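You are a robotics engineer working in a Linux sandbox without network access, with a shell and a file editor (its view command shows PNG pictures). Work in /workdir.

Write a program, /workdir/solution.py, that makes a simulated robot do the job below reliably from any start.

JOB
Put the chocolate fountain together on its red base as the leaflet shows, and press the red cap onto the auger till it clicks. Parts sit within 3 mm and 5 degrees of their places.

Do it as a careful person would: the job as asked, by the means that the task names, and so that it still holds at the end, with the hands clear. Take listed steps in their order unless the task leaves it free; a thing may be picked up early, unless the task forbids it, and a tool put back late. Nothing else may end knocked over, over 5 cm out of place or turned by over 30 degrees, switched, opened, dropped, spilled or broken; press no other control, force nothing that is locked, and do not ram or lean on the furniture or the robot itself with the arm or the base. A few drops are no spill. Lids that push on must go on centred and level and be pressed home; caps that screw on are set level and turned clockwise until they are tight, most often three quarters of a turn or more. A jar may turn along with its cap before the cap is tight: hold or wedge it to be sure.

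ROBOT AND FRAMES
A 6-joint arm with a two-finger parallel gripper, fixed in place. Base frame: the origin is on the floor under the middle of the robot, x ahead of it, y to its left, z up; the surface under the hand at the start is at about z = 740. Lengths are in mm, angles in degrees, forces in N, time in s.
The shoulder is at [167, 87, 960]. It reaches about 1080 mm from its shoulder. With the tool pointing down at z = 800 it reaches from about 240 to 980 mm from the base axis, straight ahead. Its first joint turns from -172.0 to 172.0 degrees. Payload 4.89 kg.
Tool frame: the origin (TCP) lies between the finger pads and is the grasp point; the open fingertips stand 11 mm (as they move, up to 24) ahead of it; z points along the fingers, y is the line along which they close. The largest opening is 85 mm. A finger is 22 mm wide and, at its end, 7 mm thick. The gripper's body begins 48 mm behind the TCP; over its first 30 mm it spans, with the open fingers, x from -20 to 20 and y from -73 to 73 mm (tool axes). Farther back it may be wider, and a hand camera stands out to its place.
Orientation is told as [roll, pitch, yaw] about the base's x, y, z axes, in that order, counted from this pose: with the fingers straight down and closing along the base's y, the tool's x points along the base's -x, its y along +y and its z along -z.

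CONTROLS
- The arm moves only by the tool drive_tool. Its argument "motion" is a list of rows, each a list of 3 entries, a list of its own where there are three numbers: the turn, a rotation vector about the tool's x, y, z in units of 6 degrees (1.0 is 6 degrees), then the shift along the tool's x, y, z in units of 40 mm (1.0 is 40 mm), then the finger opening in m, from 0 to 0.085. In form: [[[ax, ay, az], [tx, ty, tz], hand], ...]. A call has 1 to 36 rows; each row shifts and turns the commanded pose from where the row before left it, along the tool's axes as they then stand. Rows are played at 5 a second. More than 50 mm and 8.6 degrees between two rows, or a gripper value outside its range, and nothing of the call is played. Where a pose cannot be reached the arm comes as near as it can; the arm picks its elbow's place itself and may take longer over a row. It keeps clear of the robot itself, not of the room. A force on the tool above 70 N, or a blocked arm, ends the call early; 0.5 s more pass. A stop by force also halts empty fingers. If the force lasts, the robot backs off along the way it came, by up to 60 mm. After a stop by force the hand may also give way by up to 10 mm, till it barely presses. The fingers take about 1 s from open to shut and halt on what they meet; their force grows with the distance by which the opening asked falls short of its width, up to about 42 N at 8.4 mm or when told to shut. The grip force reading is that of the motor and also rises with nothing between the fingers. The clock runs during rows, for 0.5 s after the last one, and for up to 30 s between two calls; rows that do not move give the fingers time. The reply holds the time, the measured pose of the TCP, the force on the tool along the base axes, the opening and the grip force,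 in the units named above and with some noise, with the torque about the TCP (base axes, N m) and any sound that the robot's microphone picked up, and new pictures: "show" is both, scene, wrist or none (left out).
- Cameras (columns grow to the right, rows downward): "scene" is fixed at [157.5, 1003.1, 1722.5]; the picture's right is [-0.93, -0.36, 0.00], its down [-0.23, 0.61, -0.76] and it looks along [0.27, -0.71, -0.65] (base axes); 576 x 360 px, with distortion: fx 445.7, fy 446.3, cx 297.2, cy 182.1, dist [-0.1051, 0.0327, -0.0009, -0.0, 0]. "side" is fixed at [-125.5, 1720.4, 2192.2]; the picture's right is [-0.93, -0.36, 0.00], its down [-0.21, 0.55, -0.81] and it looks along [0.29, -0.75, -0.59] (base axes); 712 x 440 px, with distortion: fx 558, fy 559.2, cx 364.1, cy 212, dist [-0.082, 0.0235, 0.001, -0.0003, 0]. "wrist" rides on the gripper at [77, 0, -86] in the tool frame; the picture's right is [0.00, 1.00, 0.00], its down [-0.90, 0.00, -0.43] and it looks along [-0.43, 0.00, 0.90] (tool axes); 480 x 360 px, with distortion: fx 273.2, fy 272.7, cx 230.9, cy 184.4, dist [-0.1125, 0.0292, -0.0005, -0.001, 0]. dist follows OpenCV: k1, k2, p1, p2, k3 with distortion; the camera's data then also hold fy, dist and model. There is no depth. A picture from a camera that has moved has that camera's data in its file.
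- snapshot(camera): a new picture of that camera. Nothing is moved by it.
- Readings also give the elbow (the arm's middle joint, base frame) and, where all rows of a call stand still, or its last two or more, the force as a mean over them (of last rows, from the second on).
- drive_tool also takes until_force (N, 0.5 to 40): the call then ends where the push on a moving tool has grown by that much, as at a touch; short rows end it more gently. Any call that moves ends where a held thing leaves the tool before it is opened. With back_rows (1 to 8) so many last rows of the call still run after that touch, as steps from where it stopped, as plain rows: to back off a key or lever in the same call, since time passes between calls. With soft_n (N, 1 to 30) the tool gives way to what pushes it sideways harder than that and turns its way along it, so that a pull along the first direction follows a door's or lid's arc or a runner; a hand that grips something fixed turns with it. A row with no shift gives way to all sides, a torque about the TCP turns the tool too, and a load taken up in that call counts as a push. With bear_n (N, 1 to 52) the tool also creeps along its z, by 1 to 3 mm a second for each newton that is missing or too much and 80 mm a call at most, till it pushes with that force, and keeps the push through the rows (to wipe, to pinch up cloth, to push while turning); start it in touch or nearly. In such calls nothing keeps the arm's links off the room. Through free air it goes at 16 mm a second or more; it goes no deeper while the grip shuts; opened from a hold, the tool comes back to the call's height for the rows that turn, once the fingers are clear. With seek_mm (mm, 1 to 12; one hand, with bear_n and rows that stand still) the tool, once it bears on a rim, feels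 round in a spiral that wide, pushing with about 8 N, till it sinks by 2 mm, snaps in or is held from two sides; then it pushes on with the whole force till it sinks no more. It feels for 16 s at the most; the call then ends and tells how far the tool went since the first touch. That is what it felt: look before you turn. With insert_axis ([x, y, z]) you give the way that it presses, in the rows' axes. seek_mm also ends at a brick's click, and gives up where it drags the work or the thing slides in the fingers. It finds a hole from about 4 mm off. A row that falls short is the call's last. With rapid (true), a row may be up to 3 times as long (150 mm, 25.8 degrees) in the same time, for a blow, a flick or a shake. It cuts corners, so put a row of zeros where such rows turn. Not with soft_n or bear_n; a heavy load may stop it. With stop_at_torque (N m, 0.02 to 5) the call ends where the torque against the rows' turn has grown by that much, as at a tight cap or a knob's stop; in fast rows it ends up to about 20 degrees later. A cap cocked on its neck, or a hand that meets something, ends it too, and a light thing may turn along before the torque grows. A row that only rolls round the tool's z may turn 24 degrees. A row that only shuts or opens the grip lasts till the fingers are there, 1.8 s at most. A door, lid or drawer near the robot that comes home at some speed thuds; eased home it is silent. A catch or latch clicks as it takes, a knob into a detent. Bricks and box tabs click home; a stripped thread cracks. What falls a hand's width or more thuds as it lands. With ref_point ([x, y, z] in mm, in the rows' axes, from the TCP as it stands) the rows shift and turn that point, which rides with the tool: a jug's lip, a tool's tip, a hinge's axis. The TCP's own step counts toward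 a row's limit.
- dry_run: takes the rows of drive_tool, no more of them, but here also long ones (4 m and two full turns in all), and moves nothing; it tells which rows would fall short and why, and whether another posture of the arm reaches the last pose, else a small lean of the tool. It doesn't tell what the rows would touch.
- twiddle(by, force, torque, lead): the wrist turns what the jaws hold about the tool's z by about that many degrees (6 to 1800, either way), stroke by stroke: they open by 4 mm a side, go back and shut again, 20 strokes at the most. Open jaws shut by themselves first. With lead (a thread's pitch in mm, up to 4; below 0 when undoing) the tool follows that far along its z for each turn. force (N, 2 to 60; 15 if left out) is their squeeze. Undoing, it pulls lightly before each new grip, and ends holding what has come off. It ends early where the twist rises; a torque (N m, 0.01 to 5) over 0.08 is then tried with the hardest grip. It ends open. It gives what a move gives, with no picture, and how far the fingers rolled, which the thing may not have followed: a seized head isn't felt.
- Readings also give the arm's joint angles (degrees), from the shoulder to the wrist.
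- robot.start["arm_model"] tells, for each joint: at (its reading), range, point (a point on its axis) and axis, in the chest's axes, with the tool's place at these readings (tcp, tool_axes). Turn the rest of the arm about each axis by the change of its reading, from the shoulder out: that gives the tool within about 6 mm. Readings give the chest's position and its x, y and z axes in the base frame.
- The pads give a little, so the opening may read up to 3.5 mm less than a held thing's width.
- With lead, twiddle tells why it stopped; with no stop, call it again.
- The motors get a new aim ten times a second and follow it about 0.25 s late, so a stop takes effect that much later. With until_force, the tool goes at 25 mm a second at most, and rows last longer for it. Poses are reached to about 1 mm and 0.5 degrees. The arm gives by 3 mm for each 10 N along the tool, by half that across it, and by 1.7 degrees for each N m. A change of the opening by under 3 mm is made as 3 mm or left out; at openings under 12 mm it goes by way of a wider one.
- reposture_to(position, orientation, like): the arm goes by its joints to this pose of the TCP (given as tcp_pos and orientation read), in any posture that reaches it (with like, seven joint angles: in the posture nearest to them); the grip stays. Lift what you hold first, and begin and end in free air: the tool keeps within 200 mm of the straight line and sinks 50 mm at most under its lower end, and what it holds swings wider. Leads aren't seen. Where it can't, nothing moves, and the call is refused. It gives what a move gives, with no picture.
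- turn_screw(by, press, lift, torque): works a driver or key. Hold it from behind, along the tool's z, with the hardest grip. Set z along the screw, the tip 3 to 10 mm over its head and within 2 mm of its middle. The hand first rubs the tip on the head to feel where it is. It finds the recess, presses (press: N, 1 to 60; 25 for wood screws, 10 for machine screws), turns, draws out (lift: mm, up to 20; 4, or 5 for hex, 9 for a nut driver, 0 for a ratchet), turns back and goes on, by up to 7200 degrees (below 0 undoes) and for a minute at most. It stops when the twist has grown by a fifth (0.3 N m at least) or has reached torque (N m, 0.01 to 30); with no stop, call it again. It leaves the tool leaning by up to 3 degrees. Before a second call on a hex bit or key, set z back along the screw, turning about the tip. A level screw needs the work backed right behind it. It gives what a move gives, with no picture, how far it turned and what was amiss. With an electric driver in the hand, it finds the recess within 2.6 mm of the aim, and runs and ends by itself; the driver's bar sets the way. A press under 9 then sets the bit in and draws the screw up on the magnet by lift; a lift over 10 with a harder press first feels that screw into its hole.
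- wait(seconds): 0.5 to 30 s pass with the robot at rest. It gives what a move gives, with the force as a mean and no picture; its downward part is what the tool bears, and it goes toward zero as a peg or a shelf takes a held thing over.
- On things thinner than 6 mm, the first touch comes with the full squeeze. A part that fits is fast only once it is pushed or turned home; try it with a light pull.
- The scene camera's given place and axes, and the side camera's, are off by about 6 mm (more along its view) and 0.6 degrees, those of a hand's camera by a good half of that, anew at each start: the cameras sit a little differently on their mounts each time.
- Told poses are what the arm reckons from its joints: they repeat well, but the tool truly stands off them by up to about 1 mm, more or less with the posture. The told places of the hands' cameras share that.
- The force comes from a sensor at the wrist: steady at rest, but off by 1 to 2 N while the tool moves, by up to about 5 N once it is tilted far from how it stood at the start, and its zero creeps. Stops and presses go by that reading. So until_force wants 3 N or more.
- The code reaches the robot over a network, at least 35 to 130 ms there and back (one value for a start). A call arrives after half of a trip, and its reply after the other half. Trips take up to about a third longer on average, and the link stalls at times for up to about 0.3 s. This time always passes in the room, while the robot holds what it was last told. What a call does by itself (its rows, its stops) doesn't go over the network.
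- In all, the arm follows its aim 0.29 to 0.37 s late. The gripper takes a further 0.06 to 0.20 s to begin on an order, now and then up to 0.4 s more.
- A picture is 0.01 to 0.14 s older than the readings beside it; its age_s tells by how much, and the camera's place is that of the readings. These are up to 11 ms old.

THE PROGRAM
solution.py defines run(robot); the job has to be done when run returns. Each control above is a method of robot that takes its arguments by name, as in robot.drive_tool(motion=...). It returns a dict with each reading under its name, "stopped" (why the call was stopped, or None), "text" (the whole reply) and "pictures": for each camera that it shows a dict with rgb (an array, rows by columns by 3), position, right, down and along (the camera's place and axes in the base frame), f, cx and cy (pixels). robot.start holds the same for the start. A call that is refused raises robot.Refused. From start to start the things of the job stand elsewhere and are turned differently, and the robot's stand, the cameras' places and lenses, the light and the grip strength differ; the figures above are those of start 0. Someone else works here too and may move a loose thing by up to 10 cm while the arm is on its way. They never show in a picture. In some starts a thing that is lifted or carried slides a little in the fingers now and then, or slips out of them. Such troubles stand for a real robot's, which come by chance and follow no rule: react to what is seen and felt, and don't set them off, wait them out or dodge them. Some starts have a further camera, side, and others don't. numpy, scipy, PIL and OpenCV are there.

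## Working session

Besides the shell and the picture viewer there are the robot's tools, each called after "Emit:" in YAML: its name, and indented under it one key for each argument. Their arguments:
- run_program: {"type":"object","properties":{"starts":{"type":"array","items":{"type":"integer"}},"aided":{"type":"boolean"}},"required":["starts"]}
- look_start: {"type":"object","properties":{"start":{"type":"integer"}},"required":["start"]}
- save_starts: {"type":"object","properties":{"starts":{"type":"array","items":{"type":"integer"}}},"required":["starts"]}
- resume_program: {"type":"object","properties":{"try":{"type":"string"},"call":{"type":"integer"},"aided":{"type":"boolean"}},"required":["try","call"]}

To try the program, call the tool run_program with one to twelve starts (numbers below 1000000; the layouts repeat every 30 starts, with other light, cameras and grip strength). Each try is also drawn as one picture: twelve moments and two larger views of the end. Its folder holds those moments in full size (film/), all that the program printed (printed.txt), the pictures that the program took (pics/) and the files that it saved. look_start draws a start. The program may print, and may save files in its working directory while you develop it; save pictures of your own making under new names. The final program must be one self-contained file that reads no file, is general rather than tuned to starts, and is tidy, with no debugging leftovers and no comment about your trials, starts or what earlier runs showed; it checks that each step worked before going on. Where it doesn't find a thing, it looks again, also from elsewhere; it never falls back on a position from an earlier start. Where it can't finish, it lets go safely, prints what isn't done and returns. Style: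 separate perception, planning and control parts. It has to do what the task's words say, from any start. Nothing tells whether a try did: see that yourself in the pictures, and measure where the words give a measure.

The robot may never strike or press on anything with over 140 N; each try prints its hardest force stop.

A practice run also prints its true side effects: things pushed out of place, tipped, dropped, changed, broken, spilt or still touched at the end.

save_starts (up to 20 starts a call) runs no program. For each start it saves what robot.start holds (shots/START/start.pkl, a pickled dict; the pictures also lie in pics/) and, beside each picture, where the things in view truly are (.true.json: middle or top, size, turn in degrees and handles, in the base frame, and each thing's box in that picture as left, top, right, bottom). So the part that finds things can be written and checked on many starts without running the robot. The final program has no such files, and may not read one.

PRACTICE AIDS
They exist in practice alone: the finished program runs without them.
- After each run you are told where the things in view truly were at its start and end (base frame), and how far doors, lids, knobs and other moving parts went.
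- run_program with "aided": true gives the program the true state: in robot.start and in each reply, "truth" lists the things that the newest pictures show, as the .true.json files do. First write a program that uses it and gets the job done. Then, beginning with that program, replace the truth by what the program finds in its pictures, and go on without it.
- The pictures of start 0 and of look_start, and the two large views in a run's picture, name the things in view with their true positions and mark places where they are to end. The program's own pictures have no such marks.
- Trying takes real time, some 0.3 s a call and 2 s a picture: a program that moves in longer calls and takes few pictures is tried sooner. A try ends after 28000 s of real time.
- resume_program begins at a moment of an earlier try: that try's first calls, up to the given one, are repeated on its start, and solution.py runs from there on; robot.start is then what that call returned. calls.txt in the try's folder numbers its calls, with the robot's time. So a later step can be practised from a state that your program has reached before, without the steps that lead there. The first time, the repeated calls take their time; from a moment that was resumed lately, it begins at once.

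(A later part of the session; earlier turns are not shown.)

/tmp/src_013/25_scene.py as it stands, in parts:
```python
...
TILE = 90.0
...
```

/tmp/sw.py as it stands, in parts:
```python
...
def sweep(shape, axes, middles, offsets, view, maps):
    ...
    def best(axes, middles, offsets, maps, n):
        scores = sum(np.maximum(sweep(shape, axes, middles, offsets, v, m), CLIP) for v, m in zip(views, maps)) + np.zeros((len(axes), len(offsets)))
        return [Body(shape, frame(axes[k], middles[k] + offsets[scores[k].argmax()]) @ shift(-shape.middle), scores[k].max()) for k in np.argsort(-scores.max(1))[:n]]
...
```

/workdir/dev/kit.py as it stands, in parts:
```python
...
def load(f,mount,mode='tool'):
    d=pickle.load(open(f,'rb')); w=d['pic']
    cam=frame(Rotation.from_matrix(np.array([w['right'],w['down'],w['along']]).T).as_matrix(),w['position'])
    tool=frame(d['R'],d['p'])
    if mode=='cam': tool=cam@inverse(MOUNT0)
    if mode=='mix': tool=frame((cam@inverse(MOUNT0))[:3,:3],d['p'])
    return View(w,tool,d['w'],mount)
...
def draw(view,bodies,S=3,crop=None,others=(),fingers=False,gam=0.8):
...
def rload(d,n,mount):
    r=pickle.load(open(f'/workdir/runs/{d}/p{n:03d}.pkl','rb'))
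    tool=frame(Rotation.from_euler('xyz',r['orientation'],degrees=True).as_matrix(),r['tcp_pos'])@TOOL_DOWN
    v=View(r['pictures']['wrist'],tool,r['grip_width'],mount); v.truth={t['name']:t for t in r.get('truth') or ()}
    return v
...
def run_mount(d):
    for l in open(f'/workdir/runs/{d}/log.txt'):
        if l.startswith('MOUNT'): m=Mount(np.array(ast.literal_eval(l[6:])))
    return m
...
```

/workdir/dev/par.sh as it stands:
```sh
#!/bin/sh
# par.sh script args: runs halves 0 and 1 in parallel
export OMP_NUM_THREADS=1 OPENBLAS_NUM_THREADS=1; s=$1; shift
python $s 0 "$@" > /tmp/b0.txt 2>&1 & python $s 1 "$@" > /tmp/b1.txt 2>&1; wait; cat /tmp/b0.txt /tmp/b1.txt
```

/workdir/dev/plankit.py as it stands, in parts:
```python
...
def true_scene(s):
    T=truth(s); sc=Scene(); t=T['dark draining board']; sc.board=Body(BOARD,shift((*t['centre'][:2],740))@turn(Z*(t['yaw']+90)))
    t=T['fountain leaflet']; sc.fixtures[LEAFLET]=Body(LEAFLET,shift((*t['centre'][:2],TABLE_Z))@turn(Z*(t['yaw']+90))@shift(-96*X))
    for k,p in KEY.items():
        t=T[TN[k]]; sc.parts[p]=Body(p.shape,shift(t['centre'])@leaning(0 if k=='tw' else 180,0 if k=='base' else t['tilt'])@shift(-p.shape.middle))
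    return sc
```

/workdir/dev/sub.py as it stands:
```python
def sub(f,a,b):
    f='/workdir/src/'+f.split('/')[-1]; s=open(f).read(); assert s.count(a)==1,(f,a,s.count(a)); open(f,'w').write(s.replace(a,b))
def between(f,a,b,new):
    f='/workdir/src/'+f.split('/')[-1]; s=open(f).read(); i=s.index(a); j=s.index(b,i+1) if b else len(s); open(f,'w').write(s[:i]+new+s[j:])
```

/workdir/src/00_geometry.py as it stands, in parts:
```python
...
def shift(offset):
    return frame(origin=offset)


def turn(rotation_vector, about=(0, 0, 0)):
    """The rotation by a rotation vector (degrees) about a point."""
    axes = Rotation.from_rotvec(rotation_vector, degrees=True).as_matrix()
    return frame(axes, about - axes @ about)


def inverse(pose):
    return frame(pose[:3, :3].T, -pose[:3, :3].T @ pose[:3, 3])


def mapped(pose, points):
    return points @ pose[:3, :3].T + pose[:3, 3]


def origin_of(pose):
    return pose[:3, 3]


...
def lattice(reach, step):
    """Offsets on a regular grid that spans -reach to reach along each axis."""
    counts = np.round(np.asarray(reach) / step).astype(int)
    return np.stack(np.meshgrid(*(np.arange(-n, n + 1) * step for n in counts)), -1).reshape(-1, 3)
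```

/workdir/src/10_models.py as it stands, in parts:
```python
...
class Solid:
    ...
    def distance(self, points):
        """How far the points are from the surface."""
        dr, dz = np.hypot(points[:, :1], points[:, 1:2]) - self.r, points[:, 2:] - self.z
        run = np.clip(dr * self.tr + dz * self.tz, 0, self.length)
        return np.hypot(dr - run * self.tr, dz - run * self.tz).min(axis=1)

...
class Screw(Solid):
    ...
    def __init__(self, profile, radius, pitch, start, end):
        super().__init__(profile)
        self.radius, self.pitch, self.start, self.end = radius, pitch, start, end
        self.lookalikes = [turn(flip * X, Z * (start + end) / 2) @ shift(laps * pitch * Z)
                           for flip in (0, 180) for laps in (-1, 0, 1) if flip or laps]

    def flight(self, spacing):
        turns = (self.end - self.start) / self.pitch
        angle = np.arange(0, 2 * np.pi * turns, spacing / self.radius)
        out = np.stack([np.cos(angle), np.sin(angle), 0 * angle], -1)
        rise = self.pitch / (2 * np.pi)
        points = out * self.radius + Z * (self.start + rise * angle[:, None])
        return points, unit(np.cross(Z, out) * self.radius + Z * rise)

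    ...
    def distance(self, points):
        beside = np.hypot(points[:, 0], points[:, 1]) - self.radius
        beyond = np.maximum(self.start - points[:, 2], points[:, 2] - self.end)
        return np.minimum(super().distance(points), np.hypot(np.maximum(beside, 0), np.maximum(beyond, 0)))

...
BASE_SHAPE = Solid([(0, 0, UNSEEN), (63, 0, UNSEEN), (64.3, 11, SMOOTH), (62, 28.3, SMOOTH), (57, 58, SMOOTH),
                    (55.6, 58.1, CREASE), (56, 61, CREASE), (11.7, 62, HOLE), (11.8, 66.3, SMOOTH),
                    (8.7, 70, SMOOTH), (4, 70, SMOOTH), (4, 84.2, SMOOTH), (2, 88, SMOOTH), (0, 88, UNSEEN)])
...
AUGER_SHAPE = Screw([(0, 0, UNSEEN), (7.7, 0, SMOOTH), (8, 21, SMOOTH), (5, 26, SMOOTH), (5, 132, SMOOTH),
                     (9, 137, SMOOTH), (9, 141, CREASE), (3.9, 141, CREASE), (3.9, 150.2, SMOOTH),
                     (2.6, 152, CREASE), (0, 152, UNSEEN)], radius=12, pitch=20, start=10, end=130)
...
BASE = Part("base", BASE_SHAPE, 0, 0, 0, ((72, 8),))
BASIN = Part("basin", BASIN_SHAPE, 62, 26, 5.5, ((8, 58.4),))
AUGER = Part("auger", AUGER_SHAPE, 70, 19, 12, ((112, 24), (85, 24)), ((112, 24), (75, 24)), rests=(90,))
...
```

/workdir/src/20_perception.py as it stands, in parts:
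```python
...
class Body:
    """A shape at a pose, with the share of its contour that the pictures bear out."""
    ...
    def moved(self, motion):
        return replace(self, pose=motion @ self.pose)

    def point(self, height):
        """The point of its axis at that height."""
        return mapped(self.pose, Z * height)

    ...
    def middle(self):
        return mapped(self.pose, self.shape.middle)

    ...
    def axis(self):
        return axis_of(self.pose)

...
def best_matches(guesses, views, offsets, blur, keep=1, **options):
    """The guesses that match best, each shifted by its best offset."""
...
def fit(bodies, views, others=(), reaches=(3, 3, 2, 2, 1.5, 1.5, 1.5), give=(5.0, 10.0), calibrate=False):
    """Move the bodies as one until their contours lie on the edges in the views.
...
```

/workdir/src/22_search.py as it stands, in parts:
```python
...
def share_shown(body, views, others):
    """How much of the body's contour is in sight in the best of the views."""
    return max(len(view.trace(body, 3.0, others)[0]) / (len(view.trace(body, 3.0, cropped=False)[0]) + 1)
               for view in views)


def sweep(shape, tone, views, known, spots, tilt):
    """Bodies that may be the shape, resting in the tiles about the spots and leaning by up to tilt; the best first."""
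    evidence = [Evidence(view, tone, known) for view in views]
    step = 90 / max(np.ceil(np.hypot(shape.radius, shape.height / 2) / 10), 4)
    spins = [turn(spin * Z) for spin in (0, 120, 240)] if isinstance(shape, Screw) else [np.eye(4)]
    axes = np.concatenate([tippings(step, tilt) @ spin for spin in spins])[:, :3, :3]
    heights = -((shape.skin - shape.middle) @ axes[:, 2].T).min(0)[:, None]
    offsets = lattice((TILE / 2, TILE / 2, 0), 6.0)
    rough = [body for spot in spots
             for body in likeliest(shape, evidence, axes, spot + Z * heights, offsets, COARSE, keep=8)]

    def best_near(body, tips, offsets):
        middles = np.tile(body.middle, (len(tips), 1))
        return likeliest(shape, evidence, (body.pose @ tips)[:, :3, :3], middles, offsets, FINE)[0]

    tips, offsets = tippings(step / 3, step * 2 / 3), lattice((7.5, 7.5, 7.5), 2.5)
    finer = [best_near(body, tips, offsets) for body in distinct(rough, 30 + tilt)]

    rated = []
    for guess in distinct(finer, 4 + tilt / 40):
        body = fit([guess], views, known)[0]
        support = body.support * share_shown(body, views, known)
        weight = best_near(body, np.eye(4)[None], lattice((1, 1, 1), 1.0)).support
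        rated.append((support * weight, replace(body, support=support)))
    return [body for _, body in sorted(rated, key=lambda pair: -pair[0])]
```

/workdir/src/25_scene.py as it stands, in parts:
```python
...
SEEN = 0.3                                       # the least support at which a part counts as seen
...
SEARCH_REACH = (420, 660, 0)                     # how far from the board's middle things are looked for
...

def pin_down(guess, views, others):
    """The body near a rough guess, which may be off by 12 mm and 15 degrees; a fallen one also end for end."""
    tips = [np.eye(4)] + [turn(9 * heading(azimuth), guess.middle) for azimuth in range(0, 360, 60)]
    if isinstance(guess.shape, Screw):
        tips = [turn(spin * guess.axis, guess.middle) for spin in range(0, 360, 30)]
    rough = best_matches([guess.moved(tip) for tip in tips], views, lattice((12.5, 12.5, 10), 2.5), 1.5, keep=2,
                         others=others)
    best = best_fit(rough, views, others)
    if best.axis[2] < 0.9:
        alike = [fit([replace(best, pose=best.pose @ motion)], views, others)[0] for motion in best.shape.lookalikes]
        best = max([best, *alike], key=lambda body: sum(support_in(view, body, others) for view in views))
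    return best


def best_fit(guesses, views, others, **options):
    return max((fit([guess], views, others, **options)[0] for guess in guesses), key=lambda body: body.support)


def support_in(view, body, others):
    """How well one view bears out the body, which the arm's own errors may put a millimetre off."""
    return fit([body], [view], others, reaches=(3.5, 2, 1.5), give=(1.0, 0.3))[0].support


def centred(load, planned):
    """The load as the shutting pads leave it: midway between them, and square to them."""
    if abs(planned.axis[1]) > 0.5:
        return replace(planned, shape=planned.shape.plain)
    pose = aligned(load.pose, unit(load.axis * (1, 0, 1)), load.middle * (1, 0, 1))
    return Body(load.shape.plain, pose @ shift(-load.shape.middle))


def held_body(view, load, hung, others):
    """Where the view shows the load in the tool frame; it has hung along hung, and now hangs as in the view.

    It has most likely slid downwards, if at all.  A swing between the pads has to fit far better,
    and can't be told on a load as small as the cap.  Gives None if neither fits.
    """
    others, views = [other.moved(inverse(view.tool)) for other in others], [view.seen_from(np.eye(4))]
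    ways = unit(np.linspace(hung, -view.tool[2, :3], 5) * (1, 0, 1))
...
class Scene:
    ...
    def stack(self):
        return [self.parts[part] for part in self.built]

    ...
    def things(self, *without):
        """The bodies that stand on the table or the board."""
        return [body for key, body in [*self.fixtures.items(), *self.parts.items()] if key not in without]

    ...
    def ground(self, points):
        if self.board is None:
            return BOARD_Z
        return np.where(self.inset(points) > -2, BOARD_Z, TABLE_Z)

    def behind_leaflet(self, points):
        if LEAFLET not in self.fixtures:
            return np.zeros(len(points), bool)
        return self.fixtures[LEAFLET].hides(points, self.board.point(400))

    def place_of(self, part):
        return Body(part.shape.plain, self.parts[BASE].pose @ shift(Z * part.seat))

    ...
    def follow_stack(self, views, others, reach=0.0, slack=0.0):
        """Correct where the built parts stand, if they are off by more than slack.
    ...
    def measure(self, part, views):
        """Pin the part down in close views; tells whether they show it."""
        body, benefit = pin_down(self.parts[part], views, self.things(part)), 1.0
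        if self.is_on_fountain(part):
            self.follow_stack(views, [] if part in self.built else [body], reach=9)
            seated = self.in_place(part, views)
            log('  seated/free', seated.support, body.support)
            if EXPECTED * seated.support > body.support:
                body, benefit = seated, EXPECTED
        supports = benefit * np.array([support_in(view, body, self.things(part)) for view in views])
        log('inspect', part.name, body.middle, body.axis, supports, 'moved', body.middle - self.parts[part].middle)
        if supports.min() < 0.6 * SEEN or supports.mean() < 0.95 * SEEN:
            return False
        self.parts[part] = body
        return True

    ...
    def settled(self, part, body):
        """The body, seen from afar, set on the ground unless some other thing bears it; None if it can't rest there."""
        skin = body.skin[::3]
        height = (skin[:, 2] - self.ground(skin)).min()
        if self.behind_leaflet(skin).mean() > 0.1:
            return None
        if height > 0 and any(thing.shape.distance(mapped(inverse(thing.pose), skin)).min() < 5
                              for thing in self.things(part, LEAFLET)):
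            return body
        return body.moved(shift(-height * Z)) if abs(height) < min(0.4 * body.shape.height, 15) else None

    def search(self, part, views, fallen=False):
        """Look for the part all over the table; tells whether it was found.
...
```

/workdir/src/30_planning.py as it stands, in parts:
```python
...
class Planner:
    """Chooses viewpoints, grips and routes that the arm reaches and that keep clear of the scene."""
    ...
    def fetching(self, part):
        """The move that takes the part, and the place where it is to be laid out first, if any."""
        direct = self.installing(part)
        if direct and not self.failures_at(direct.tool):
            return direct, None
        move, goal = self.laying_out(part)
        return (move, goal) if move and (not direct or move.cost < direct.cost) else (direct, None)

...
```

```bash
cd /workdir && cat dev/sub.py; cat /tmp/t1.py; cat dev/t_drop.py; cat dev/dropset.py; sed -n 28,47p runs/026_start510/calls.txt | cut -c1-150; cat src/20_perception.py
```

```text
def sub(f,a,b):
    f='/workdir/src/'+f.split('/')[-1]; s=open(f).read(); assert s.count(a)==1,(f,a,s.count(a)); open(f,'w').write(s.replace(a,b))
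def between(f,a,b,new):
    f='/workdir/src/'+f.split('/')[-1]; s=open(f).read(); i=s.index(a); j=s.index(b,i+1) if b else len(s); open(f,'w').write(s[:i]+new+s[j:])
exec(open('/workdir/dev/plankit.py').read())
def log(*a): print(*a)
d='025_start458'; m=run_mount(d)
for ns in (range(49,57),range(59,78)):
    V=[rload(d,n,m) for n in ns]
    sc=true_scene(458); sc.built=[BASE,BASIN,AUGER]
    for p in sc.built[1:]: sc.parts[p]=sc.place_of(p)
    del sc.parts[TOWER]
    known=sc.things(TOWER)
    t=Body(TOWER_SHAPE,aligned(np.eye(4),unit(np.array([-0.35,-0.94,0.03])),(579.3,16.9,862.1))@shift(-TOWER_SHAPE.middle))
    f=fit([t],V,known)[0]; print('true fit',f.support,f.middle)
    ev=[Evidence(v,'colour',known) for v in V]
    for cell in (COARSE,FINE): print(' true ev',likeliest(TOWER_SHAPE,ev,f.pose[None,:3,:3],f.middle[None],lattice((1,1,1),1.0),cell)[0].support)
    foot=sc.stack[0].point(62); levels=np.concatenate([foot+Z*r+lattice((TILE,TILE,0),TILE) for r in np.arange(9,sc.stack_top-foot[2],15)])
    spots=mapped(sc.board.pose,lattice(SEARCH_REACH,TILE)); spots[:,2]=sc.ground(spots)
    for S in (levels,np.concatenate([spots,levels])):
        t0=time.time()
        print([(round(float(b.support),2),b.middle.round().tolist(),b.axis.round(1).tolist()) for b in sweep(TOWER_SHAPE,'colour',V,known,S,180)[:3]],time.time()-t0)
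exec(open('/workdir/dev/dropset.py').read())
kw={}; exec(sys.argv[2]) if len(sys.argv)>2 else 0
S=[D for D in dropset() if SHORT[D["part"]] in kw.get("only","au tw cr st mt lt cap").split() and (kw.get('all') or tscene(D)[1].axis[2]<0.985)][int(sys.argv[1])::2]
def log(*a): global LAST; LAST=a[2]
for D in S:
    V,T=dviews(D); p=D['part']; sc,tb=tscene(D); t0=time.time()
    sc.search(p,V,True); b=sc.parts.get(p)
    if b: b=pin_down(b,V,sc.things(p))
    ok=b and np.linalg.norm(b.middle-tb.middle)<5 and b.axis@tb.axis>0.97
    print(D['run'][9:],SHORT[p].ljust(3),'%3d'%angle_between(tb.axis,Z),'OK ' if ok else 'BAD',[(x[0],round(np.linalg.norm(x[1]-tb.middle)),x[2]) for x in LAST if x],'' if ok or not b else (b.middle-tb.middle,round(angle_between(b.axis,tb.axis))),'%.0fs'%(time.time()-t0),flush=True)
exec(open('/workdir/dev/kit.py').read())
BYNAME={p.name:p for p in ORDER}; SHORT={p:k for k,p in KEY.items()}
def dropset():
    out=[]
    for f in sorted(glob.glob('/workdir/runs/014_start*/drop*.pkl')):
        D=pickle.load(open(f,'rb')); d=f.split('/')[-2]; D['run']=d; D['part']=BYNAME[D['part']]
        D['pics']=sorted(n for n in (int(g[-7:-4]) for g in glob.glob(f'/workdir/runs/{d}/p[0-9][0-9][0-9].pkl')) if n<=D['last'])[-8:]
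        out.append(D)
    return out
def dviews(D):
    m=run_mount(D['run']); V=[rload(D['run'],n,m) for n in D['pics']]
    T={}
    for v in V: T.update(v.truth)
    return V,T
def dscene(D):
    sc=Scene(); sc.board=Body(BOARD,D['board']); sc.fixtures={LEAFLET:Body(LEAFLET,D["leaflet"])} if D["leaflet"] is not None else {}
    sc.built=[BYNAME[n] for n in D['built']]; sc.clutter=0
    sc.parts={BYNAME[n]:Body(BYNAME[n].shape.plain if BYNAME[n] in sc.built else BYNAME[n].shape,p,0.5) for n,p in D['parts'].items()}
    return sc
_DT={}
for f in glob.glob('/workdir/dev/droptruth?.pkl'): _DT.update(pickle.load(open(f,'rb')))
def tscene(D):
    """the scene with true poses; gives it without the dropped part, and that part's body"""
    sc=dscene(D)
    for n,(pose,s) in _DT[D['run'],D['last']].items(): sc.parts[BYNAME[n]]=Body(BYNAME[n].shape,pose,0.5)
    return sc,sc.parts.pop(D['part'])
_ST=pickle.load(open('/workdir/shots/7/start.pkl','rb'))
def pscene(D):
    """scene as it would be in a real run: earlier parts on the stack"""
    sc,tb=tscene(D); p=D['part']; sc.built=[BASE]; sc.stand_upright()
    for q in ORDER[1:ORDER.index(p)]: sc.parts[q]=sc.place_of(q); sc.built.append(q)
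    sc.parts[p]=tb
    st=pickle.load(open(f"/workdir/shots/{int(D['run'][9:])%30}/start.pkl",'rb'))
    return sc,Planner(st,sc,Mount(MOUNT0))
28 127.0 s drive_tool
29 129.6 s drive_tool
30 133.6 s drive_tool
31 137.4 s drive_tool
32 139.5 s drive_tool
33 141.1 s drive_tool
34 144.7 s drive_tool
35 146.7 s drive_tool
36 148.9 s drive_tool
37 150.3 s drive_tool
38 153.0 s drive_tool
39 155.6 s drive_tool
40 158.9 s drive_tool
41 162.1 s drive_tool
42 165.4 s drive_tool
43 168.0 s drive_tool
44 171.3 s drive_tool
45 174.6 s drive_tool
46 207.8 s drive_tool
47 211.1 s drive_tool

# ======================================================================================
# Perception: models are laid over the edges in the hand camera's pictures
# ======================================================================================

SIGNED_BONUS = 2.0    # an edge whose bright side is known counts that much more
NEAR = 190.0          # closer than this, a model's own errors outgrow a pixel


@dataclass(frozen=True, eq=False)
class Body:
    """A shape at a pose, with the share of its contour that the pictures bear out."""

    shape: object
    pose: np.ndarray
    support: float = 0.0

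    def moved(self, motion):
        return replace(self, pose=motion @ self.pose)

    def point(self, height):
        """The point of its axis at that height."""
        return mapped(self.pose, Z * height)

    @property
    def middle(self):
        return mapped(self.pose, self.shape.middle)

    @property
    def axis(self):
        return axis_of(self.pose)

    @cached_property
    def skin(self):
        return mapped(self.pose, self.shape.skin)

    @cached_property
    def extent(self):
        """The radius of a ball about its middle that holds it."""
        return np.linalg.norm(self.skin - self.middle, axis=1).max()

    def hides(self, points, eye):
        back = inverse(self.pose)
        return self.shape.hides(mapped(back, points), mapped(back, eye))


class Mount:
    """Where the hand camera sits in the tool frame; calibration corrects it."""

    def __init__(self, pose):
        self.pose = pose


class Layer:
    """One rendering of a picture, and maps of the edges in it."""

    def __init__(self, image):
        self.image = cv2.GaussianBlur(image, (0, 0), 0.6)
        self.maps = {}

    @cached_property
    def edges(self):
        """Thin edges as unit vectors: their doubled angle, and the way to their bright side."""
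        smooth = cv2.GaussianBlur(self.image, (0, 0), 0.6)
        gx, gy = (cv2.Sobel(smooth, cv2.CV_32F, *order, scale=1 / 8) for order in ((1, 0), (0, 1)))
        doubled = ((gx + 1j * gy) ** 2).mean(2)
        strength, across = np.sqrt(np.abs(doubled)), np.exp(0.5j * np.angle(doubled)).astype(np.complex64)
        rows, columns = np.indices(strength.shape, np.float32)
        ahead, behind = (cv2.remap(strength, columns + s * across.real, rows + s * across.imag, cv2.INTER_LINEAR)
                         for s in (1, -1))
        weight = (strength >= ahead) * (strength >= behind) * strength ** 2 / (strength ** 2 + 3.0 ** 2)
        bright = across * np.sign(gx.mean(2) * across.real + gy.mean(2) * across.imag)
        return np.dstack([(across ** 2).real, (across ** 2).imag, bright.real, bright.imag]) * weight[..., None]

    def spread(self, blur):
        """The edge map, widened so that near misses count too."""
        if blur not in self.maps:
            pairs = (cv2.GaussianBlur(self.edges, (0, 0), blur) * 2.5 * blur).reshape(*self.image.shape[:2], 2, 2)
            pairs /= np.maximum(np.linalg.norm(pairs, axis=-1, keepdims=True), 1)
            self.maps[blur] = pairs.reshape(-1, 4)
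        return self.maps[blur]

    def nearest_edge(self, pixels, normals, signed, reach):
        """For each pixel: how far along its normal the likeliest edge lies, and how clear that is."""
        offsets = np.arange(-reach - 1, reach + 1.01, 0.5)
        sideways = normals[:, None, ::-1] * (1, -1)
        line = pixels[:, None] + offsets[:, None] * normals[:, None]
        left, middle, right = (cv2.remap(self.image, (line + s * sideways).astype(np.float32), None, cv2.INTER_CUBIC)
                               for s in (-1.2, 0, 1.2))
        profile = (left + middle + right) / 3
        across, along = profile[:, 2:] - profile[:, :-2], (right - left)[:, 1:-1] / 2.4
        slope = np.sqrt((across ** 2).mean(2))
        slope[signed[:, None] & (across.mean(2) < 0)] = 0
        a, b, c = slope[:, :-2], slope[:, 1:-1], slope[:, 2:]
        parallel = (along[:, 1:-1] ** 2).mean(2) < 0.25 * b ** 2
        clarity = (b > a) * (b >= c) * parallel * b ** 2 / (b ** 2 + 4.0 ** 2)
        place = offsets[2:-2] + 0.25 * np.clip((a - c) / np.minimum(a - 2 * b + c, -1e-6), -1, 1)
        best = np.arange(len(pixels)), np.argmax(clarity * np.exp(-(place / reach) ** 2), axis=1)
        return place[best], clarity[best]


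class View:
    """A picture of the hand camera, and how the hand stood for it."""

    def __init__(self, picture, tool, opening, mount):
        self.rgb = np.asarray(picture["rgb"])
        self.focal = np.array([picture["f"], picture.get("fy", picture["f"])])
        self.centre = np.array([picture["cx"], picture["cy"]])
        self.distortion = [float(k) for k in picture.get("dist", np.zeros(5))]
        self.tool, self.opening, self.mount = tool, opening, mount
        self.layers = {}

    @property
    def camera(self):
        return self.tool @ self.mount.pose

    def seen_from(self, tool):
        """The same picture in a world where the tool stood at that pose."""
        view = copy(self)
        view.tool = tool
        return view

    def layer(self, tone):
        if tone not in self.layers:
            image = self.rgb.astype(np.float32)
            red, green, blue = cv2.split(image)
            if tone == "wood":
                image = np.dstack([150 * (red - blue) / (red + blue + 20)] * 3)
            elif tone == "red":
                image = np.dstack([150 * np.maximum((red - green) / (red + green + 20) - 0.25, 0)] * 3)
            self.layers[tone] = Layer(image)
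        return self.layers[tone]

    def lens(self, local):
        """Pixels of points that are given in the camera's frame."""
        depth = np.maximum(local[..., 2], 1.0)
        x, y = np.clip(local[..., 0] / depth, -1.5, 1.5), np.clip(local[..., 1] / depth, -1.5, 1.5)
        k1, k2, p1, p2, k3 = self.distortion
        rr = x * x + y * y
        gain = 1 + rr * (k1 + rr * (k2 + rr * k3))
        bent = np.stack([x * gain + 2 * p1 * x * y + p2 * (rr + 2 * x * x),
                         y * gain + 2 * p2 * x * y + p1 * (rr + 2 * y * y)], -1)
        return bent * self.focal.astype(bent.dtype) + self.centre.astype(bent.dtype)

    def project(self, points):
        return self.lens(mapped(inverse(self.camera), points))

    def in_frame(self, pixels):
        rows, columns = self.rgb.shape[:2]
        column, row = pixels[..., 0], pixels[..., 1]
        return (column > 3) & (column < columns - 4) & (row > 3) & (row < rows - 4)

    def behind_fingers(self, points):
        eye = origin_of(self.mount.pose)
        rays = (mapped(inverse(self.tool), points) - eye)[:, None, None] + 1e-9
        shares = (finger_boxes(self.opening) + [[-0.7], [0.7]] - eye) / rays
        return (shares.min(2).max(2) < np.minimum(shares.max(2).min(2), 1)).any(1)

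    @cached_property
    def unobstructed(self):
        """The pixels that the fingers leave free, as a flat mask."""
        mask = np.ones(self.rgb.shape[:2], np.uint8)
        for box in finger_boxes(self.opening):
            corners = self.lens(mapped(inverse(self.mount.pose), np.array(list(product(*box.T)))))
            cv2.fillConvexPoly(mask, cv2.convexHull(np.round(corners).astype(np.int32)), 0)
        return cv2.erode(mask, np.ones((5, 5), np.uint8)).ravel().astype(bool)

    def trace(self, body, spacing, others=(), cropped=True):
        """The body's visible contour, every few pixels: points, pixels, normals, and which normals are signed."""
        eye = origin_of(self.camera)
        pitch = spacing * np.linalg.norm(body.middle - eye) / self.focal[0]
        points, tangents, bright = body.shape.contour(mapped(inverse(body.pose), eye), pitch)
        points, (tangents, bright) = mapped(body.pose, points), np.array([tangents, bright]) @ body.pose[:3, :3].T
        pixels = self.project(points)
        keep = self.in_frame(pixels) & ~self.behind_fingers(points) if cropped else np.ones(len(points), bool)
        for blocker in (body, *others):
            keep[keep] = ~blocker.hides(points[keep], eye)
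        points, pixels, tangents, bright = points[keep], pixels[keep], tangents[keep], bright[keep]
        normals = unit(self.project(points + 0.1 * tangents) - pixels)[:, ::-1] * (1, -1)
        side = np.sign(((self.project(points + 0.1 * bright) - pixels) * normals).sum(1))
        signed = bright.any(axis=1)
        return points, pixels, normals * np.where(signed, side, 1)[:, None], signed


def match(body, views, offsets, blur, tone=None, spacing=5.0, others=(), held=False):
    """How well the body's contour lies on edges when it is shifted by each of the offsets."""
    total, count = np.zeros(len(offsets)), np.zeros(len(offsets))
    for view in views:
        pixel = view.project(body.middle + offsets)
        if np.abs((pixel - view.centre) / view.centre).max(1).min() > 1.6:
            continue
        points, _, normals, signed = view.trace(body, spacing, others, cropped=held)
        nx, ny = normals.T
        pattern = np.stack([(nx * nx - ny * ny) * ~signed, 2 * nx * ny * ~signed, nx * signed, ny * signed], -1)
        weight = 1 + SIGNED_BONUS * signed
        to_camera = inverse(view.camera)
        pixels = view.lens(mapped(to_camera, points).astype(np.float32)
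                           + (offsets @ to_camera[:3, :3].T).astype(np.float32)[:, None])
        seen = view.in_frame(pixels)
        whole = (pixels + 0.5).astype(np.int32)
        index = (whole[..., 1] * view.rgb.shape[1] + whole[..., 0]) * seen
        if not held:
            seen &= view.unobstructed[index]
        edges = view.layer(tone or body.shape.tone).spread(blur).take(index, axis=0)
        total += (np.einsum("npk,pk->np", edges, pattern.astype(np.float32)) * seen) @ weight
        count += seen @ weight
    return total / (count + 100 / spacing)


def best_matches(guesses, views, offsets, blur, keep=1, **options):
    """The guesses that match best, each shifted by its best offset."""
    scored = []
    for guess in guesses:
        scores = match(guess, views, offsets, blur, **options)
        scored.append(replace(guess.moved(shift(offsets[scores.argmax()])), support=scores.max()))
    return sorted(scored, key=lambda body: -body.support)[:keep]


def edge_equations(body, view, others, reach, pivot):
    """How far the contour is off its edges, how sure and how telling each edge is, and how the contour
    moves with the body (shift, then turn about pivot) and with the camera on its mount."""
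    points, pixels, normals, signed = view.trace(body, 2.5, others)
    if not len(points):
        return np.zeros(0), np.zeros(0), np.zeros(0), np.zeros((0, 12))
    to_camera = inverse(view.camera)
    local = mapped(to_camera, points)
    slack = max(NEAR / np.median(local[:, 2]), 1)
    misses, clarity = view.layer(body.shape.tone).nearest_edge(pixels, normals, signed, round(2 * reach * slack) / 2)
    local_rate = np.stack([((view.lens(local + way / 100) - pixels) * normals).sum(1) * 100 for way in (X, Y, Z)], -1)
    rate = local_rate @ to_camera[:3, :3]
    rates = np.hstack([rate, np.radians(np.cross(points - pivot, rate)),
                       -local_rate, -np.radians(np.cross(local, local_rate))])
    return misses / slack, clarity, 1 + SIGNED_BONUS * signed, rates / slack


def fit(bodies, views, others=(), reaches=(3, 3, 2, 2, 1.5, 1.5, 1.5), give=(5.0, 10.0), calibrate=False):
    """Move the bodies as one until their contours lie on the edges in the views.

    give tells how far (mm, degrees) the bodies may well be off, as two numbers or as six.
    With calibrate the camera's mount is corrected too.
    """
    size = 12 if calibrate else 6
    stiffness = np.r_[np.repeat(give, 6 // len(give)), [3.0] * 3, [0.5] * 3][:size] ** -2.0
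    gone, support = np.zeros(size), 0.0
    for reach in reaches:
        pivot = np.mean([body.middle for body in bodies], axis=0)
        misses, clarity, worth, rates = map(np.concatenate, zip(*(
            edge_equations(body, view, [*others, *(b for b in bodies if b is not body)], reach, pivot)
            for body in bodies for view in views)))
        rates, step = rates[:, :size], np.zeros(size)
        for _ in range(3):
            weights = worth * clarity / (1 + ((misses - rates @ step) / (0.3 * reach)) ** 2) ** 2
            step = np.linalg.solve(rates.T @ (weights[:, None] * rates) + np.diag(stiffness),
                                   rates.T @ (weights * misses) - stiffness * gone)
        gone += step
        support = (clarity * np.exp(-((misses - rates @ step) / 0.7) ** 2)) @ worth / (worth.sum() + 20)
        bodies = [body.moved(shift(step[:3]) @ turn(step[3:6], pivot)) for body in bodies]
        if calibrate:
            views[0].mount.pose = views[0].mount.pose @ shift(step[6:9]) @ turn(step[9:])
    return [replace(body, support=support) for body in bodies]
```

```bash
cd /workdir && (timeout 500 dev/par.sh dev/t_drop.py > /tmp/drop_before.txt; grep -c OK /tmp/drop_before.txt; grep BAD /tmp/drop_before.txt) ; cat dev/plankit.py
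```

```text
26
204 st  178 BAD [(0.44, 2, 172), (0.46, 354, 174)] (array([-201.98,  253.52,  147.87]), 2) 14s
201 cap  90 BAD [(0.27, 297, 63), (0.27, 297, 63), (0.24, 312, 52)] (array([-299.31,   13.05,   17.05]), 63) 11s
204 mt  179 BAD [(0.26, 344, 95)] (array([ 89.71, 327.51,  33.09]), 98) 19s
209 cap  89 BAD [(0.49, 2, 79), (0.49, 2, 79)] (array([-0.7 , -1.47, -0.32]), 168) 13s
exec(open('/workdir/dev/kit.py').read())
st=pickle.load(open('shots/7/start.pkl','rb')); K=Kinematics(st)
def true_scene(s):
    T=truth(s); sc=Scene(); t=T['dark draining board']; sc.board=Body(BOARD,shift((*t['centre'][:2],740))@turn(Z*(t['yaw']+90)))
    t=T['fountain leaflet']; sc.fixtures[LEAFLET]=Body(LEAFLET,shift((*t['centre'][:2],TABLE_Z))@turn(Z*(t['yaw']+90))@shift(-96*X))
    for k,p in KEY.items():
        t=T[TN[k]]; sc.parts[p]=Body(p.shape,shift(t['centre'])@leaning(0 if k=='tw' else 180,0 if k=='base' else t['tilt'])@shift(-p.shape.middle))
    return sc
```

```bash
cd /workdir && diff -r src /tmp/src_026 && echo same; cat /tmp/drop_before.txt | wc -l
```

```text
same
30
```

```bash
cd /workdir && python - <<'E'
exec(open('/workdir/dev/sub.py').read())
sub('10_models.py','''    @cached_property
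    def skin(self):
        """Points some 5 mm apart all over the surface."""
''','''    def depth(self, points):
        """How far the points are inside the solid."""
        r, dz = np.hypot(points[:, :1], points[:, 1:2]), points[:, 2:] - self.z
        crossed = ((dz < 0) != np.roll(dz < 0, -1, axis=1)) & (((self.r - r) * self.tz + dz * self.tr) * self.tz > 0)
        return self.distance(points) * (crossed.sum(1) % 2)

    @cached_property
    def skin(self):
        """Points some 5 mm apart all over the surface."""
''')
sub('25_scene.py','''def pin_down(guess, views, others):''','''def is_possible(body, others):
    """Whether the body keeps out of the others, but for the measurement's error."""
    return all(other.shape.depth(mapped(inverse(other.pose), body.skin[::2])).max() < 8
               for other in others if isinstance(other.shape, Solid))


def pin_down(guess, views, others):''')
sub('25_scene.py','''        best = max([best, *alike], key=lambda body: sum(support_in(view, body, others) for view in views))
''','''        best = max([best, *alike],
                   key=lambda body: (is_possible(body, others), sum(support_in(view, body, others) for view in views)))
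''')
sub('25_scene.py','''        if self.behind_leaflet(skin).mean() > 0.1:
            return None
''','''        if self.behind_leaflet(skin).mean() > 0.1 or not is_possible(body, self.things(part)):
            return None
''')
sub('25_scene.py','''        if supports.min() < 0.6 * SEEN or supports.mean() < 0.95 * SEEN:
            return False
''','''        if supports.min() < 0.6 * SEEN or supports.mean() < 0.95 * SEEN or not is_possible(body, self.things(part)):
            return False
''')
E
cat > /tmp/t7.py <<'E'
exec(open('/workdir/dev/plankit.py').read())
def log(*a): print(*a)
print(BASE_SHAPE.depth(np.array([[45,0,40.],[0,0,30],[70,0,30],[0,0,80],[30,0,70],[30,0,-3]])))
d='026_start510'; m=run_mount(d)
V=[rload(d,n,m) for n in range(38,46)]
sc=true_scene(510); sc.built=[BASE,BASIN]
for p in sc.built[1:]: sc.parts[p]=sc.place_of(p)
del sc.parts[AUGER]
sc.follow_stack(V,sc.things(*sc.built),reach=6)
print(sc.search(AUGER,V,True)); 
C=[rload(d,n,m) for n in (48,49)]
print(sc.measure(AUGER,C)); b=sc.parts[AUGER]; print(b.middle,b.axis,b.support)
pl=Planner(pickle.load(open('shots/0/start.pkl','rb')),sc,m)
t0=time.time(); mv,goal=pl.fetching(AUGER); print(mv and (mv.cost,origin_of(mv.tool)),goal,time.time()-t0)
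cv2.imwrite('/tmp/o.png',np.hstack([draw(v,[b],S=2,others=sc.things(AUGER)) for v in C]))
E
python /tmp/t7.py
```

```text
[14.82  0.    0.    0.    0.    0.  ]
  stack 0.6002376141034726 [ 1.34  0.68 -0.44]
search auger []
FalseTraceback (most recent call last):
  File "/tmp/t7.py", line 12, in <module>
    print(sc.measure(AUGER,C)); b=sc.parts[AUGER]; print(b.middle,b.axis,b.support)
          ~~~~~~~~~~^^^^^^^^^
  File "<string>", line 947, in measure
KeyError: Part(name='auger', shape=<__main__.Screw object at 0x7f49d5fe4980>, seat=70, entry=19, guided=12, holds=((112, 24), (85, 24)), upended=((112, 24), (75, 24)), skirt=0.0, tilt=15.0, rests=(90,))
```

```bash
cd /workdir && cat > /tmp/t7.py <<'E'
exec(open('/workdir/dev/plankit.py').read())
def log(*a): print(*a)
d='026_start510'; m=run_mount(d)
V=[rload(d,n,m) for n in range(38,46)]
sc=true_scene(510); sc.built=[BASE,BASIN]
for p in sc.built[1:]: sc.parts[p]=sc.place_of(p)
del sc.parts[AUGER]
sc.follow_stack(V,sc.things(*sc.built),reach=6)
known=sc.things(AUGER)
t=Body(AUGER_SHAPE,shift((551,104,891))@shift(-AUGER_SHAPE.middle))
f=best_fit([t.moved(turn(s*Z,t.middle)) for s in range(0,360,30)],V,known); print('true fit',f.support,f.middle,share_shown(f,V,known),[round(support_in(v,f,known),2) for v in V])
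foot=sc.stack[0].point(62); levels=np.concatenate([foot+Z*r+lattice((TILE,TILE,0),TILE) for r in np.arange(9,sc.stack_top-foot[2],15)])
spots=mapped(sc.board.pose,lattice(SEARCH_REACH,TILE)); spots[:,2]=sc.ground(spots)
for S,tilt in ((spots,15),(spots,180),(levels,180)):
    t0=time.time()
    print([(round(float(b.support),2),b.middle.round().tolist(),b.axis.round(1).tolist(),is_possible(b,known)) for b in sweep(AUGER_SHAPE,'colour',V,known,S,tilt)],time.time()-t0)
ims=[draw(v,[f],S=2,others=known,crop=90) for v in V]
cv2.imwrite('/tmp/o.png',np.vstack([np.hstack(ims[:4]),np.hstack(ims[4:])]))
E
python /tmp/t7.py
```

```text
  stack 0.6002376141034726 [ 1.34  0.68 -0.44]
true fit 0.4809633771937482 [551.1  104.73 891.02] 0.9948453608247423 [np.float64(0.47), np.float64(0.49), np.float64(0.09), np.float64(0.46), np.float64(0.44), np.float64(0.0), np.float64(0.4), np.float64(0.0)]
[(0.19, [552.0, 106.0, 820.0], [-0.1, -0.0, 1.0], False), (0.11, [809.0, 15.0, 812.0], [-0.2, 0.1, 1.0], True), (0.07, [831.0, 14.0, 810.0], [0.1, 0.1, 1.0], True), (0.07, [889.0, 34.0, 821.0], [-0.3, 0.0, 1.0], True), (0.05, [875.0, 28.0, 814.0], [-0.1, 0.2, 1.0], True)] 2.7240748405456543
[(0.28, [551.0, 105.0, 825.0], [-0.0, 0.0, -1.0], False), (0.25, [551.0, 105.0, 827.0], [0.0, 0.0, 1.0], False), (0.08, [906.0, 43.0, 802.0], [-0.8, -0.2, 0.6], True), (0.05, [943.0, -232.0, 779.0], [0.6, -0.6, -0.5], True), (0.04, [936.0, -216.0, 787.0], [0.6, -0.4, -0.7], True), (0.02, [920.0, 42.0, 793.0], [0.8, 0.2, -0.6], True), (0.03, [928.0, 162.0, 790.0], [0.8, 0.3, -0.6], True), (0.0, [1003.0, -190.0, 787.0], [0.8, 0.0, -0.7], True), (0.0, [1003.0, -189.0, 786.0], [-0.8, -0.1, 0.7], True)] 41.473477363586426
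[(0.26, [552.0, 104.0, 905.0], [-0.0, 0.0, -1.0], True), (0.18, [548.0, 103.0, 898.0], [-0.1, -0.0, 1.0], True), (0.12, [547.0, 108.0, 886.0], [0.1, -0.0, -1.0], True), (0.11, [539.0, 117.0, 886.0], [0.2, -0.2, -0.9], True), (0.09, [539.0, 120.0, 887.0], [-0.2, 0.2, 1.0], True), (0.08, [535.0, 120.0, 905.0], [-0.2, 0.2, 1.0], True), (0.06, [571.0, 157.0, 889.0], [0.3, 0.6, -0.8], True), (0.07, [597.0, 54.0, 874.0], [-0.5, 0.5, 0.8], True), (0.06, [597.0, 49.0, 873.0], [0.4, -0.5, -0.7], True)] 5.474657297134399
```

View /tmp/o.png

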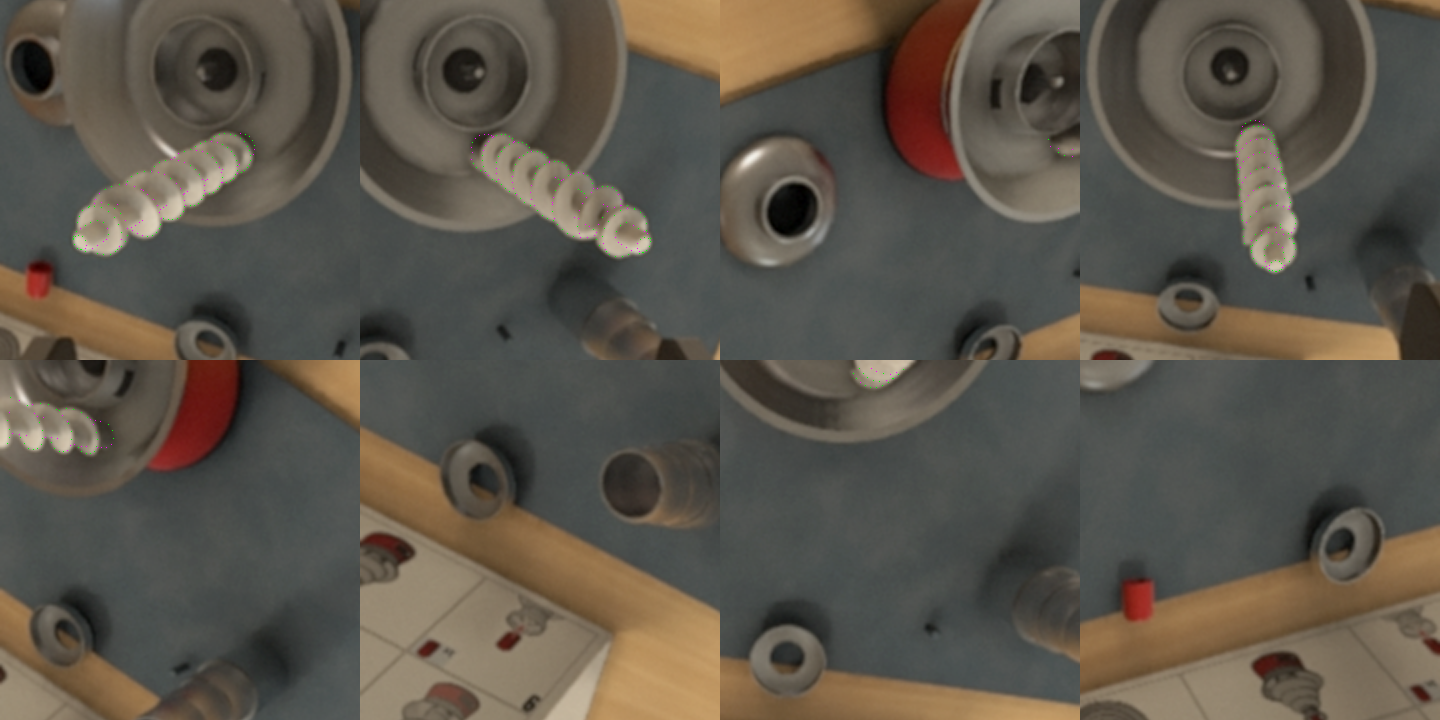

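```bash
cd /workdir && python - <<'E'
exec(open('/workdir/dev/sub.py').read())
between('25_scene.py','def is_possible(','def pin_down(','')
between('25_scene.py','''    best = best_fit(rough, views, others)
    if best.axis[2] < 0.9:''','def centred(','''    best = best_fit(rough, views, others)
    return best_lookalike(best, views, others) if best.axis[2] < 0.9 else best


''')
s=open('/workdir/src/20_perception.py').read().rstrip('\n')+'''


def best_fit(guesses, views, others, **options):
    return max((fit([guess], views, others, **options)[0] for guess in guesses), key=lambda body: body.support)


def support_in(view, body, others):
    """How well one view bears out the body, which the arm's own errors may put a millimetre off."""
    return fit([body], [view], others, reaches=(3.5, 2, 1.5), give=(1.0, 0.3))[0].support


def is_possible(body, others):
    """Whether the body keeps out of the others, but for the measurement's error."""
    return all(other.shape.depth(mapped(inverse(other.pose), body.skin[::2])).max() < 8
               for other in others if isinstance(other.shape, Solid))


def best_lookalike(body, views, others):
    """The body, or another pose of it that looks much the same and that the views bear out better."""
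    alike = [fit([replace(body, pose=body.pose @ motion)], views, others)[0] for motion in body.shape.lookalikes]
    return max([body, *alike],
               key=lambda each: (is_possible(each, others), sum(support_in(view, each, others) for view in views)))
'''
open('/workdir/src/20_perception.py','w').write(s)
sub('22_search.py','''        body = fit([guess], views, known)[0]
        support =''','''        body = fit([guess], views, known)[0]
        if tilt == 180 and body.support > 0.15:
            body = best_lookalike(body, views, known)
        support =''')
E
sed -n 1,30p src/25_scene.py; python /tmp/t7.py
```

```text
# ======================================================================================
# Perception: finding the things and keeping track of them
# ======================================================================================

SEEN = 0.3                                       # the least support at which a part counts as seen
ON_A_TOP = (20.0, 20.0, 0.01, 0.01, 0.01, 5.0)   # the give of a thing that can only slide and swivel
BETWEEN_PADS = (2.0, 0.3, 2.0, 0.1, 2.0, 0.1)    # and of one that is held, in the tool frame
EXPECTED = 1.2                                   # how much more the support counts for a part in its place
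SEARCH_REACH = (420, 660, 0)                     # how far from the board's middle things are looked for
MOVED_REACH = 110                                # and how far from its last place the fountain is
SEARCH_ORDER = (BASIN, LARGE_TIER, MIDDLE_TIER, SMALL_TIER, CROWN, AUGER, CAP, TOWER)


def pin_down(guess, views, others):
    """The body near a rough guess, which may be off by 12 mm and 15 degrees; a fallen one also end for end."""
    tips = [np.eye(4)] + [turn(9 * heading(azimuth), guess.middle) for azimuth in range(0, 360, 60)]
    if isinstance(guess.shape, Screw):
        tips = [turn(spin * guess.axis, guess.middle) for spin in range(0, 360, 30)]
    rough = best_matches([guess.moved(tip) for tip in tips], views, lattice((12.5, 12.5, 10), 2.5), 1.5, keep=2,
                         others=others)
    best = best_fit(rough, views, others)
    return best_lookalike(best, views, others) if best.axis[2] < 0.9 else best


def centred(load, planned):
    """The load as the shutting pads leave it: midway between them, and square to them."""
    if abs(planned.axis[1]) > 0.5:
        return replace(planned, shape=planned.shape.plain)
    pose = aligned(load.pose, unit(load.axis * (1, 0, 1)), load.middle * (1, 0, 1))
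  stack 0.6002376141034726 [ 1.34  0.68 -0.44]
true fit 0.4809633771937482 [551.1  104.73 891.02] 0.9948453608247423 [np.float64(0.47), np.float64(0.49), np.float64(0.09), np.float64(0.46), np.float64(0.44), np.float64(0.0), np.float64(0.4), np.float64(0.0)]
[(0.19, [552.0, 106.0, 820.0], [-0.1, -0.0, 1.0], False), (0.11, [809.0, 15.0, 812.0], [-0.2, 0.1, 1.0], True), (0.07, [831.0, 14.0, 810.0], [0.1, 0.1, 1.0], True), (0.07, [889.0, 34.0, 821.0], [-0.3, 0.0, 1.0], True), (0.05, [875.0, 28.0, 814.0], [-0.1, 0.2, 1.0], True)] 2.78737211227417
[(0.33, [551.0, 105.0, 845.0], [-0.0, 0.0, -1.0], False), (0.3, [551.0, 105.0, 835.0], [-0.0, 0.0, -1.0], False), (0.08, [906.0, 43.0, 802.0], [-0.8, -0.2, 0.6], True), (0.07, [904.0, 40.0, 804.0], [0.8, 0.1, -0.6], True), (0.05, [943.0, -232.0, 779.0], [0.6, -0.6, -0.5], True), (0.04, [936.0, -216.0, 787.0], [0.6, -0.4, -0.7], True), (0.03, [928.0, 162.0, 790.0], [0.8, 0.3, -0.6], True), (0.0, [1003.0, -190.0, 787.0], [0.8, 0.0, -0.7], True), (0.0, [1003.0, -189.0, 786.0], [-0.8, -0.1, 0.7], True)] 48.604979515075684
[(0.38, [551.0, 105.0, 885.0], [-0.0, 0.0, -1.0], True), (0.21, [549.0, 104.0, 879.0], [-0.0, -0.0, 1.0], True), (0.12, [547.0, 108.0, 886.0], [0.1, -0.0, -1.0], True), (0.11, [539.0, 117.0, 886.0], [0.2, -0.2, -0.9], True), (0.09, [539.0, 120.0, 887.0], [-0.2, 0.2, 1.0], True), (0.08, [535.0, 120.0, 905.0], [-0.2, 0.2, 1.0], True), (0.06, [571.0, 157.0, 889.0], [0.3, 0.6, -0.8], True), (0.07, [597.0, 54.0, 874.0], [-0.5, 0.5, 0.8], True), (0.06, [597.0, 49.0, 873.0], [0.4, -0.5, -0.7], True)] 8.475977182388306
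```

```bash
cd /workdir && cat > /tmp/t8.py <<'E'
exec(open('/workdir/dev/plankit.py').read())
def log(*a): print(*a)
d='026_start510'; m=run_mount(d)
V=[rload(d,n,m) for n in range(38,46)]
sc=true_scene(510); sc.built=[BASE,BASIN]
for p in sc.built[1:]: sc.parts[p]=sc.place_of(p)
del sc.parts[AUGER]
sc.follow_stack(V,sc.things(*sc.built),reach=6)
print(sc.search(AUGER,V,True)); 
C=[rload(d,n,m) for n in (48,49)]
print(sc.measure(AUGER,C)); b=sc.parts[AUGER]; print(b.middle,b.axis,b.support)
pl=Planner(pickle.load(open('shots/0/start.pkl','rb')),sc,m)
t0=time.time(); mv,goal=pl.fetching(AUGER); print(mv and (mv.cost,origin_of(mv.tool)),goal,time.time()-t0)
E
python /tmp/t8.py; timeout 450 dev/par.sh dev/t_drop.py > /tmp/drop_after.txt; grep -c OK /tmp/drop_after.txt; grep BAD /tmp/drop_after.txt
```

```text
  stack 0.6002376141034726 [ 1.34  0.68 -0.44]
search auger [(0.38, array([551., 105., 885.]), 179)]
True
inspect auger [551.2  104.42 883.48] [-0.01 -0.   -1.  ] [0.46 0.45] moved [ 0.06 -0.3  -1.88]
True
[551.2  104.42 883.48] [-0.01 -0.   -1.  ] 0.42620616984523635
None None 9.699027299880981
26
204 st  178 BAD [(0.44, 2, 172), (0.46, 354, 174)] (array([-201.98,  253.52,  147.87]), 2) 20s
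201 cap  90 BAD [(0.24, 312, 52)] (array([-290.75,  -26.83,  106.5 ]), 58) 14s
204 mt  179 BAD [(0.23, 399, 51)] (array([406.79,  57.81,  24.02]), 119) 26s
209 cap  89 BAD [(0.49, 2, 79), (0.49, 2, 79)] (array([-0.7 , -1.47, -0.32]), 168) 16s
```

```bash
cd /workdir && python - <<'E'
exec(open('/workdir/dev/sub.py').read())
between('10_models.py','''        self.lookalikes = [turn(flip * X, Z * (start''','''
    def flight(''','''        self.lookalikes = [turn(flip * X, Z * (start + end) / 2) @ shift(laps * pitch * Z) @ turn(laps * 360 * Z)
                           for flip in (0, 180) for laps in np.linspace(-1.5, 1.5, 25)]
''')
sub('20_perception.py','''    alike = [fit([replace(body, pose=body.pose @ motion)], views, others)[0] for motion in body.shape.lookalikes]
''','''    guesses = [replace(body, pose=body.pose @ motion) for motion in body.shape.lookalikes]
    guesses = best_matches(guesses, views, np.zeros((1, 3)), 1.0, keep=3, spacing=3.0, others=others)
    alike = [fit([guess], views, others)[0] for guess in guesses]
''')
E
sed -i 's/^del sc.parts\[AUGER\]/del sc.parts[AUGER]; sc.clutter=0/' /tmp/t8.py; time python /tmp/t8.py;  timeout 450 dev/par.sh dev/t_drop.py 'kw=dict(only="au",all=1)'
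```

```text
  stack 0.6002376141034726 [ 1.34  0.68 -0.44]
search auger [(0.4, array([551., 105., 878.]), 180)]
True
inspect auger [551.18 104.47 891.39] [0. 0. 1.] [0.53 0.56] moved [ 0.03 -0.25 13.46]
True
[551.18 104.47 891.39] [0. 0. 1.] 0.5401864124746847
(np.float64(0.20037831238385967), array([551.38, 104.5 , 951.52])) None 0.058888912200927734
200 au    8 OK  [(0.48, 0, 8)]  64s
207 au   90 OK  [(0.28, 2, 90)]  58s
211 au    9 OK  [(0.51, 1, 9)]  61s
201 au   10 OK  [(0.25, 3, 11), (0.34, 1, 12)]  58s
208 au   90 OK  [(0.44, 1, 90)]  68s
real	0m56.863s
user	1m24.018s
sys	0m11.553s
```

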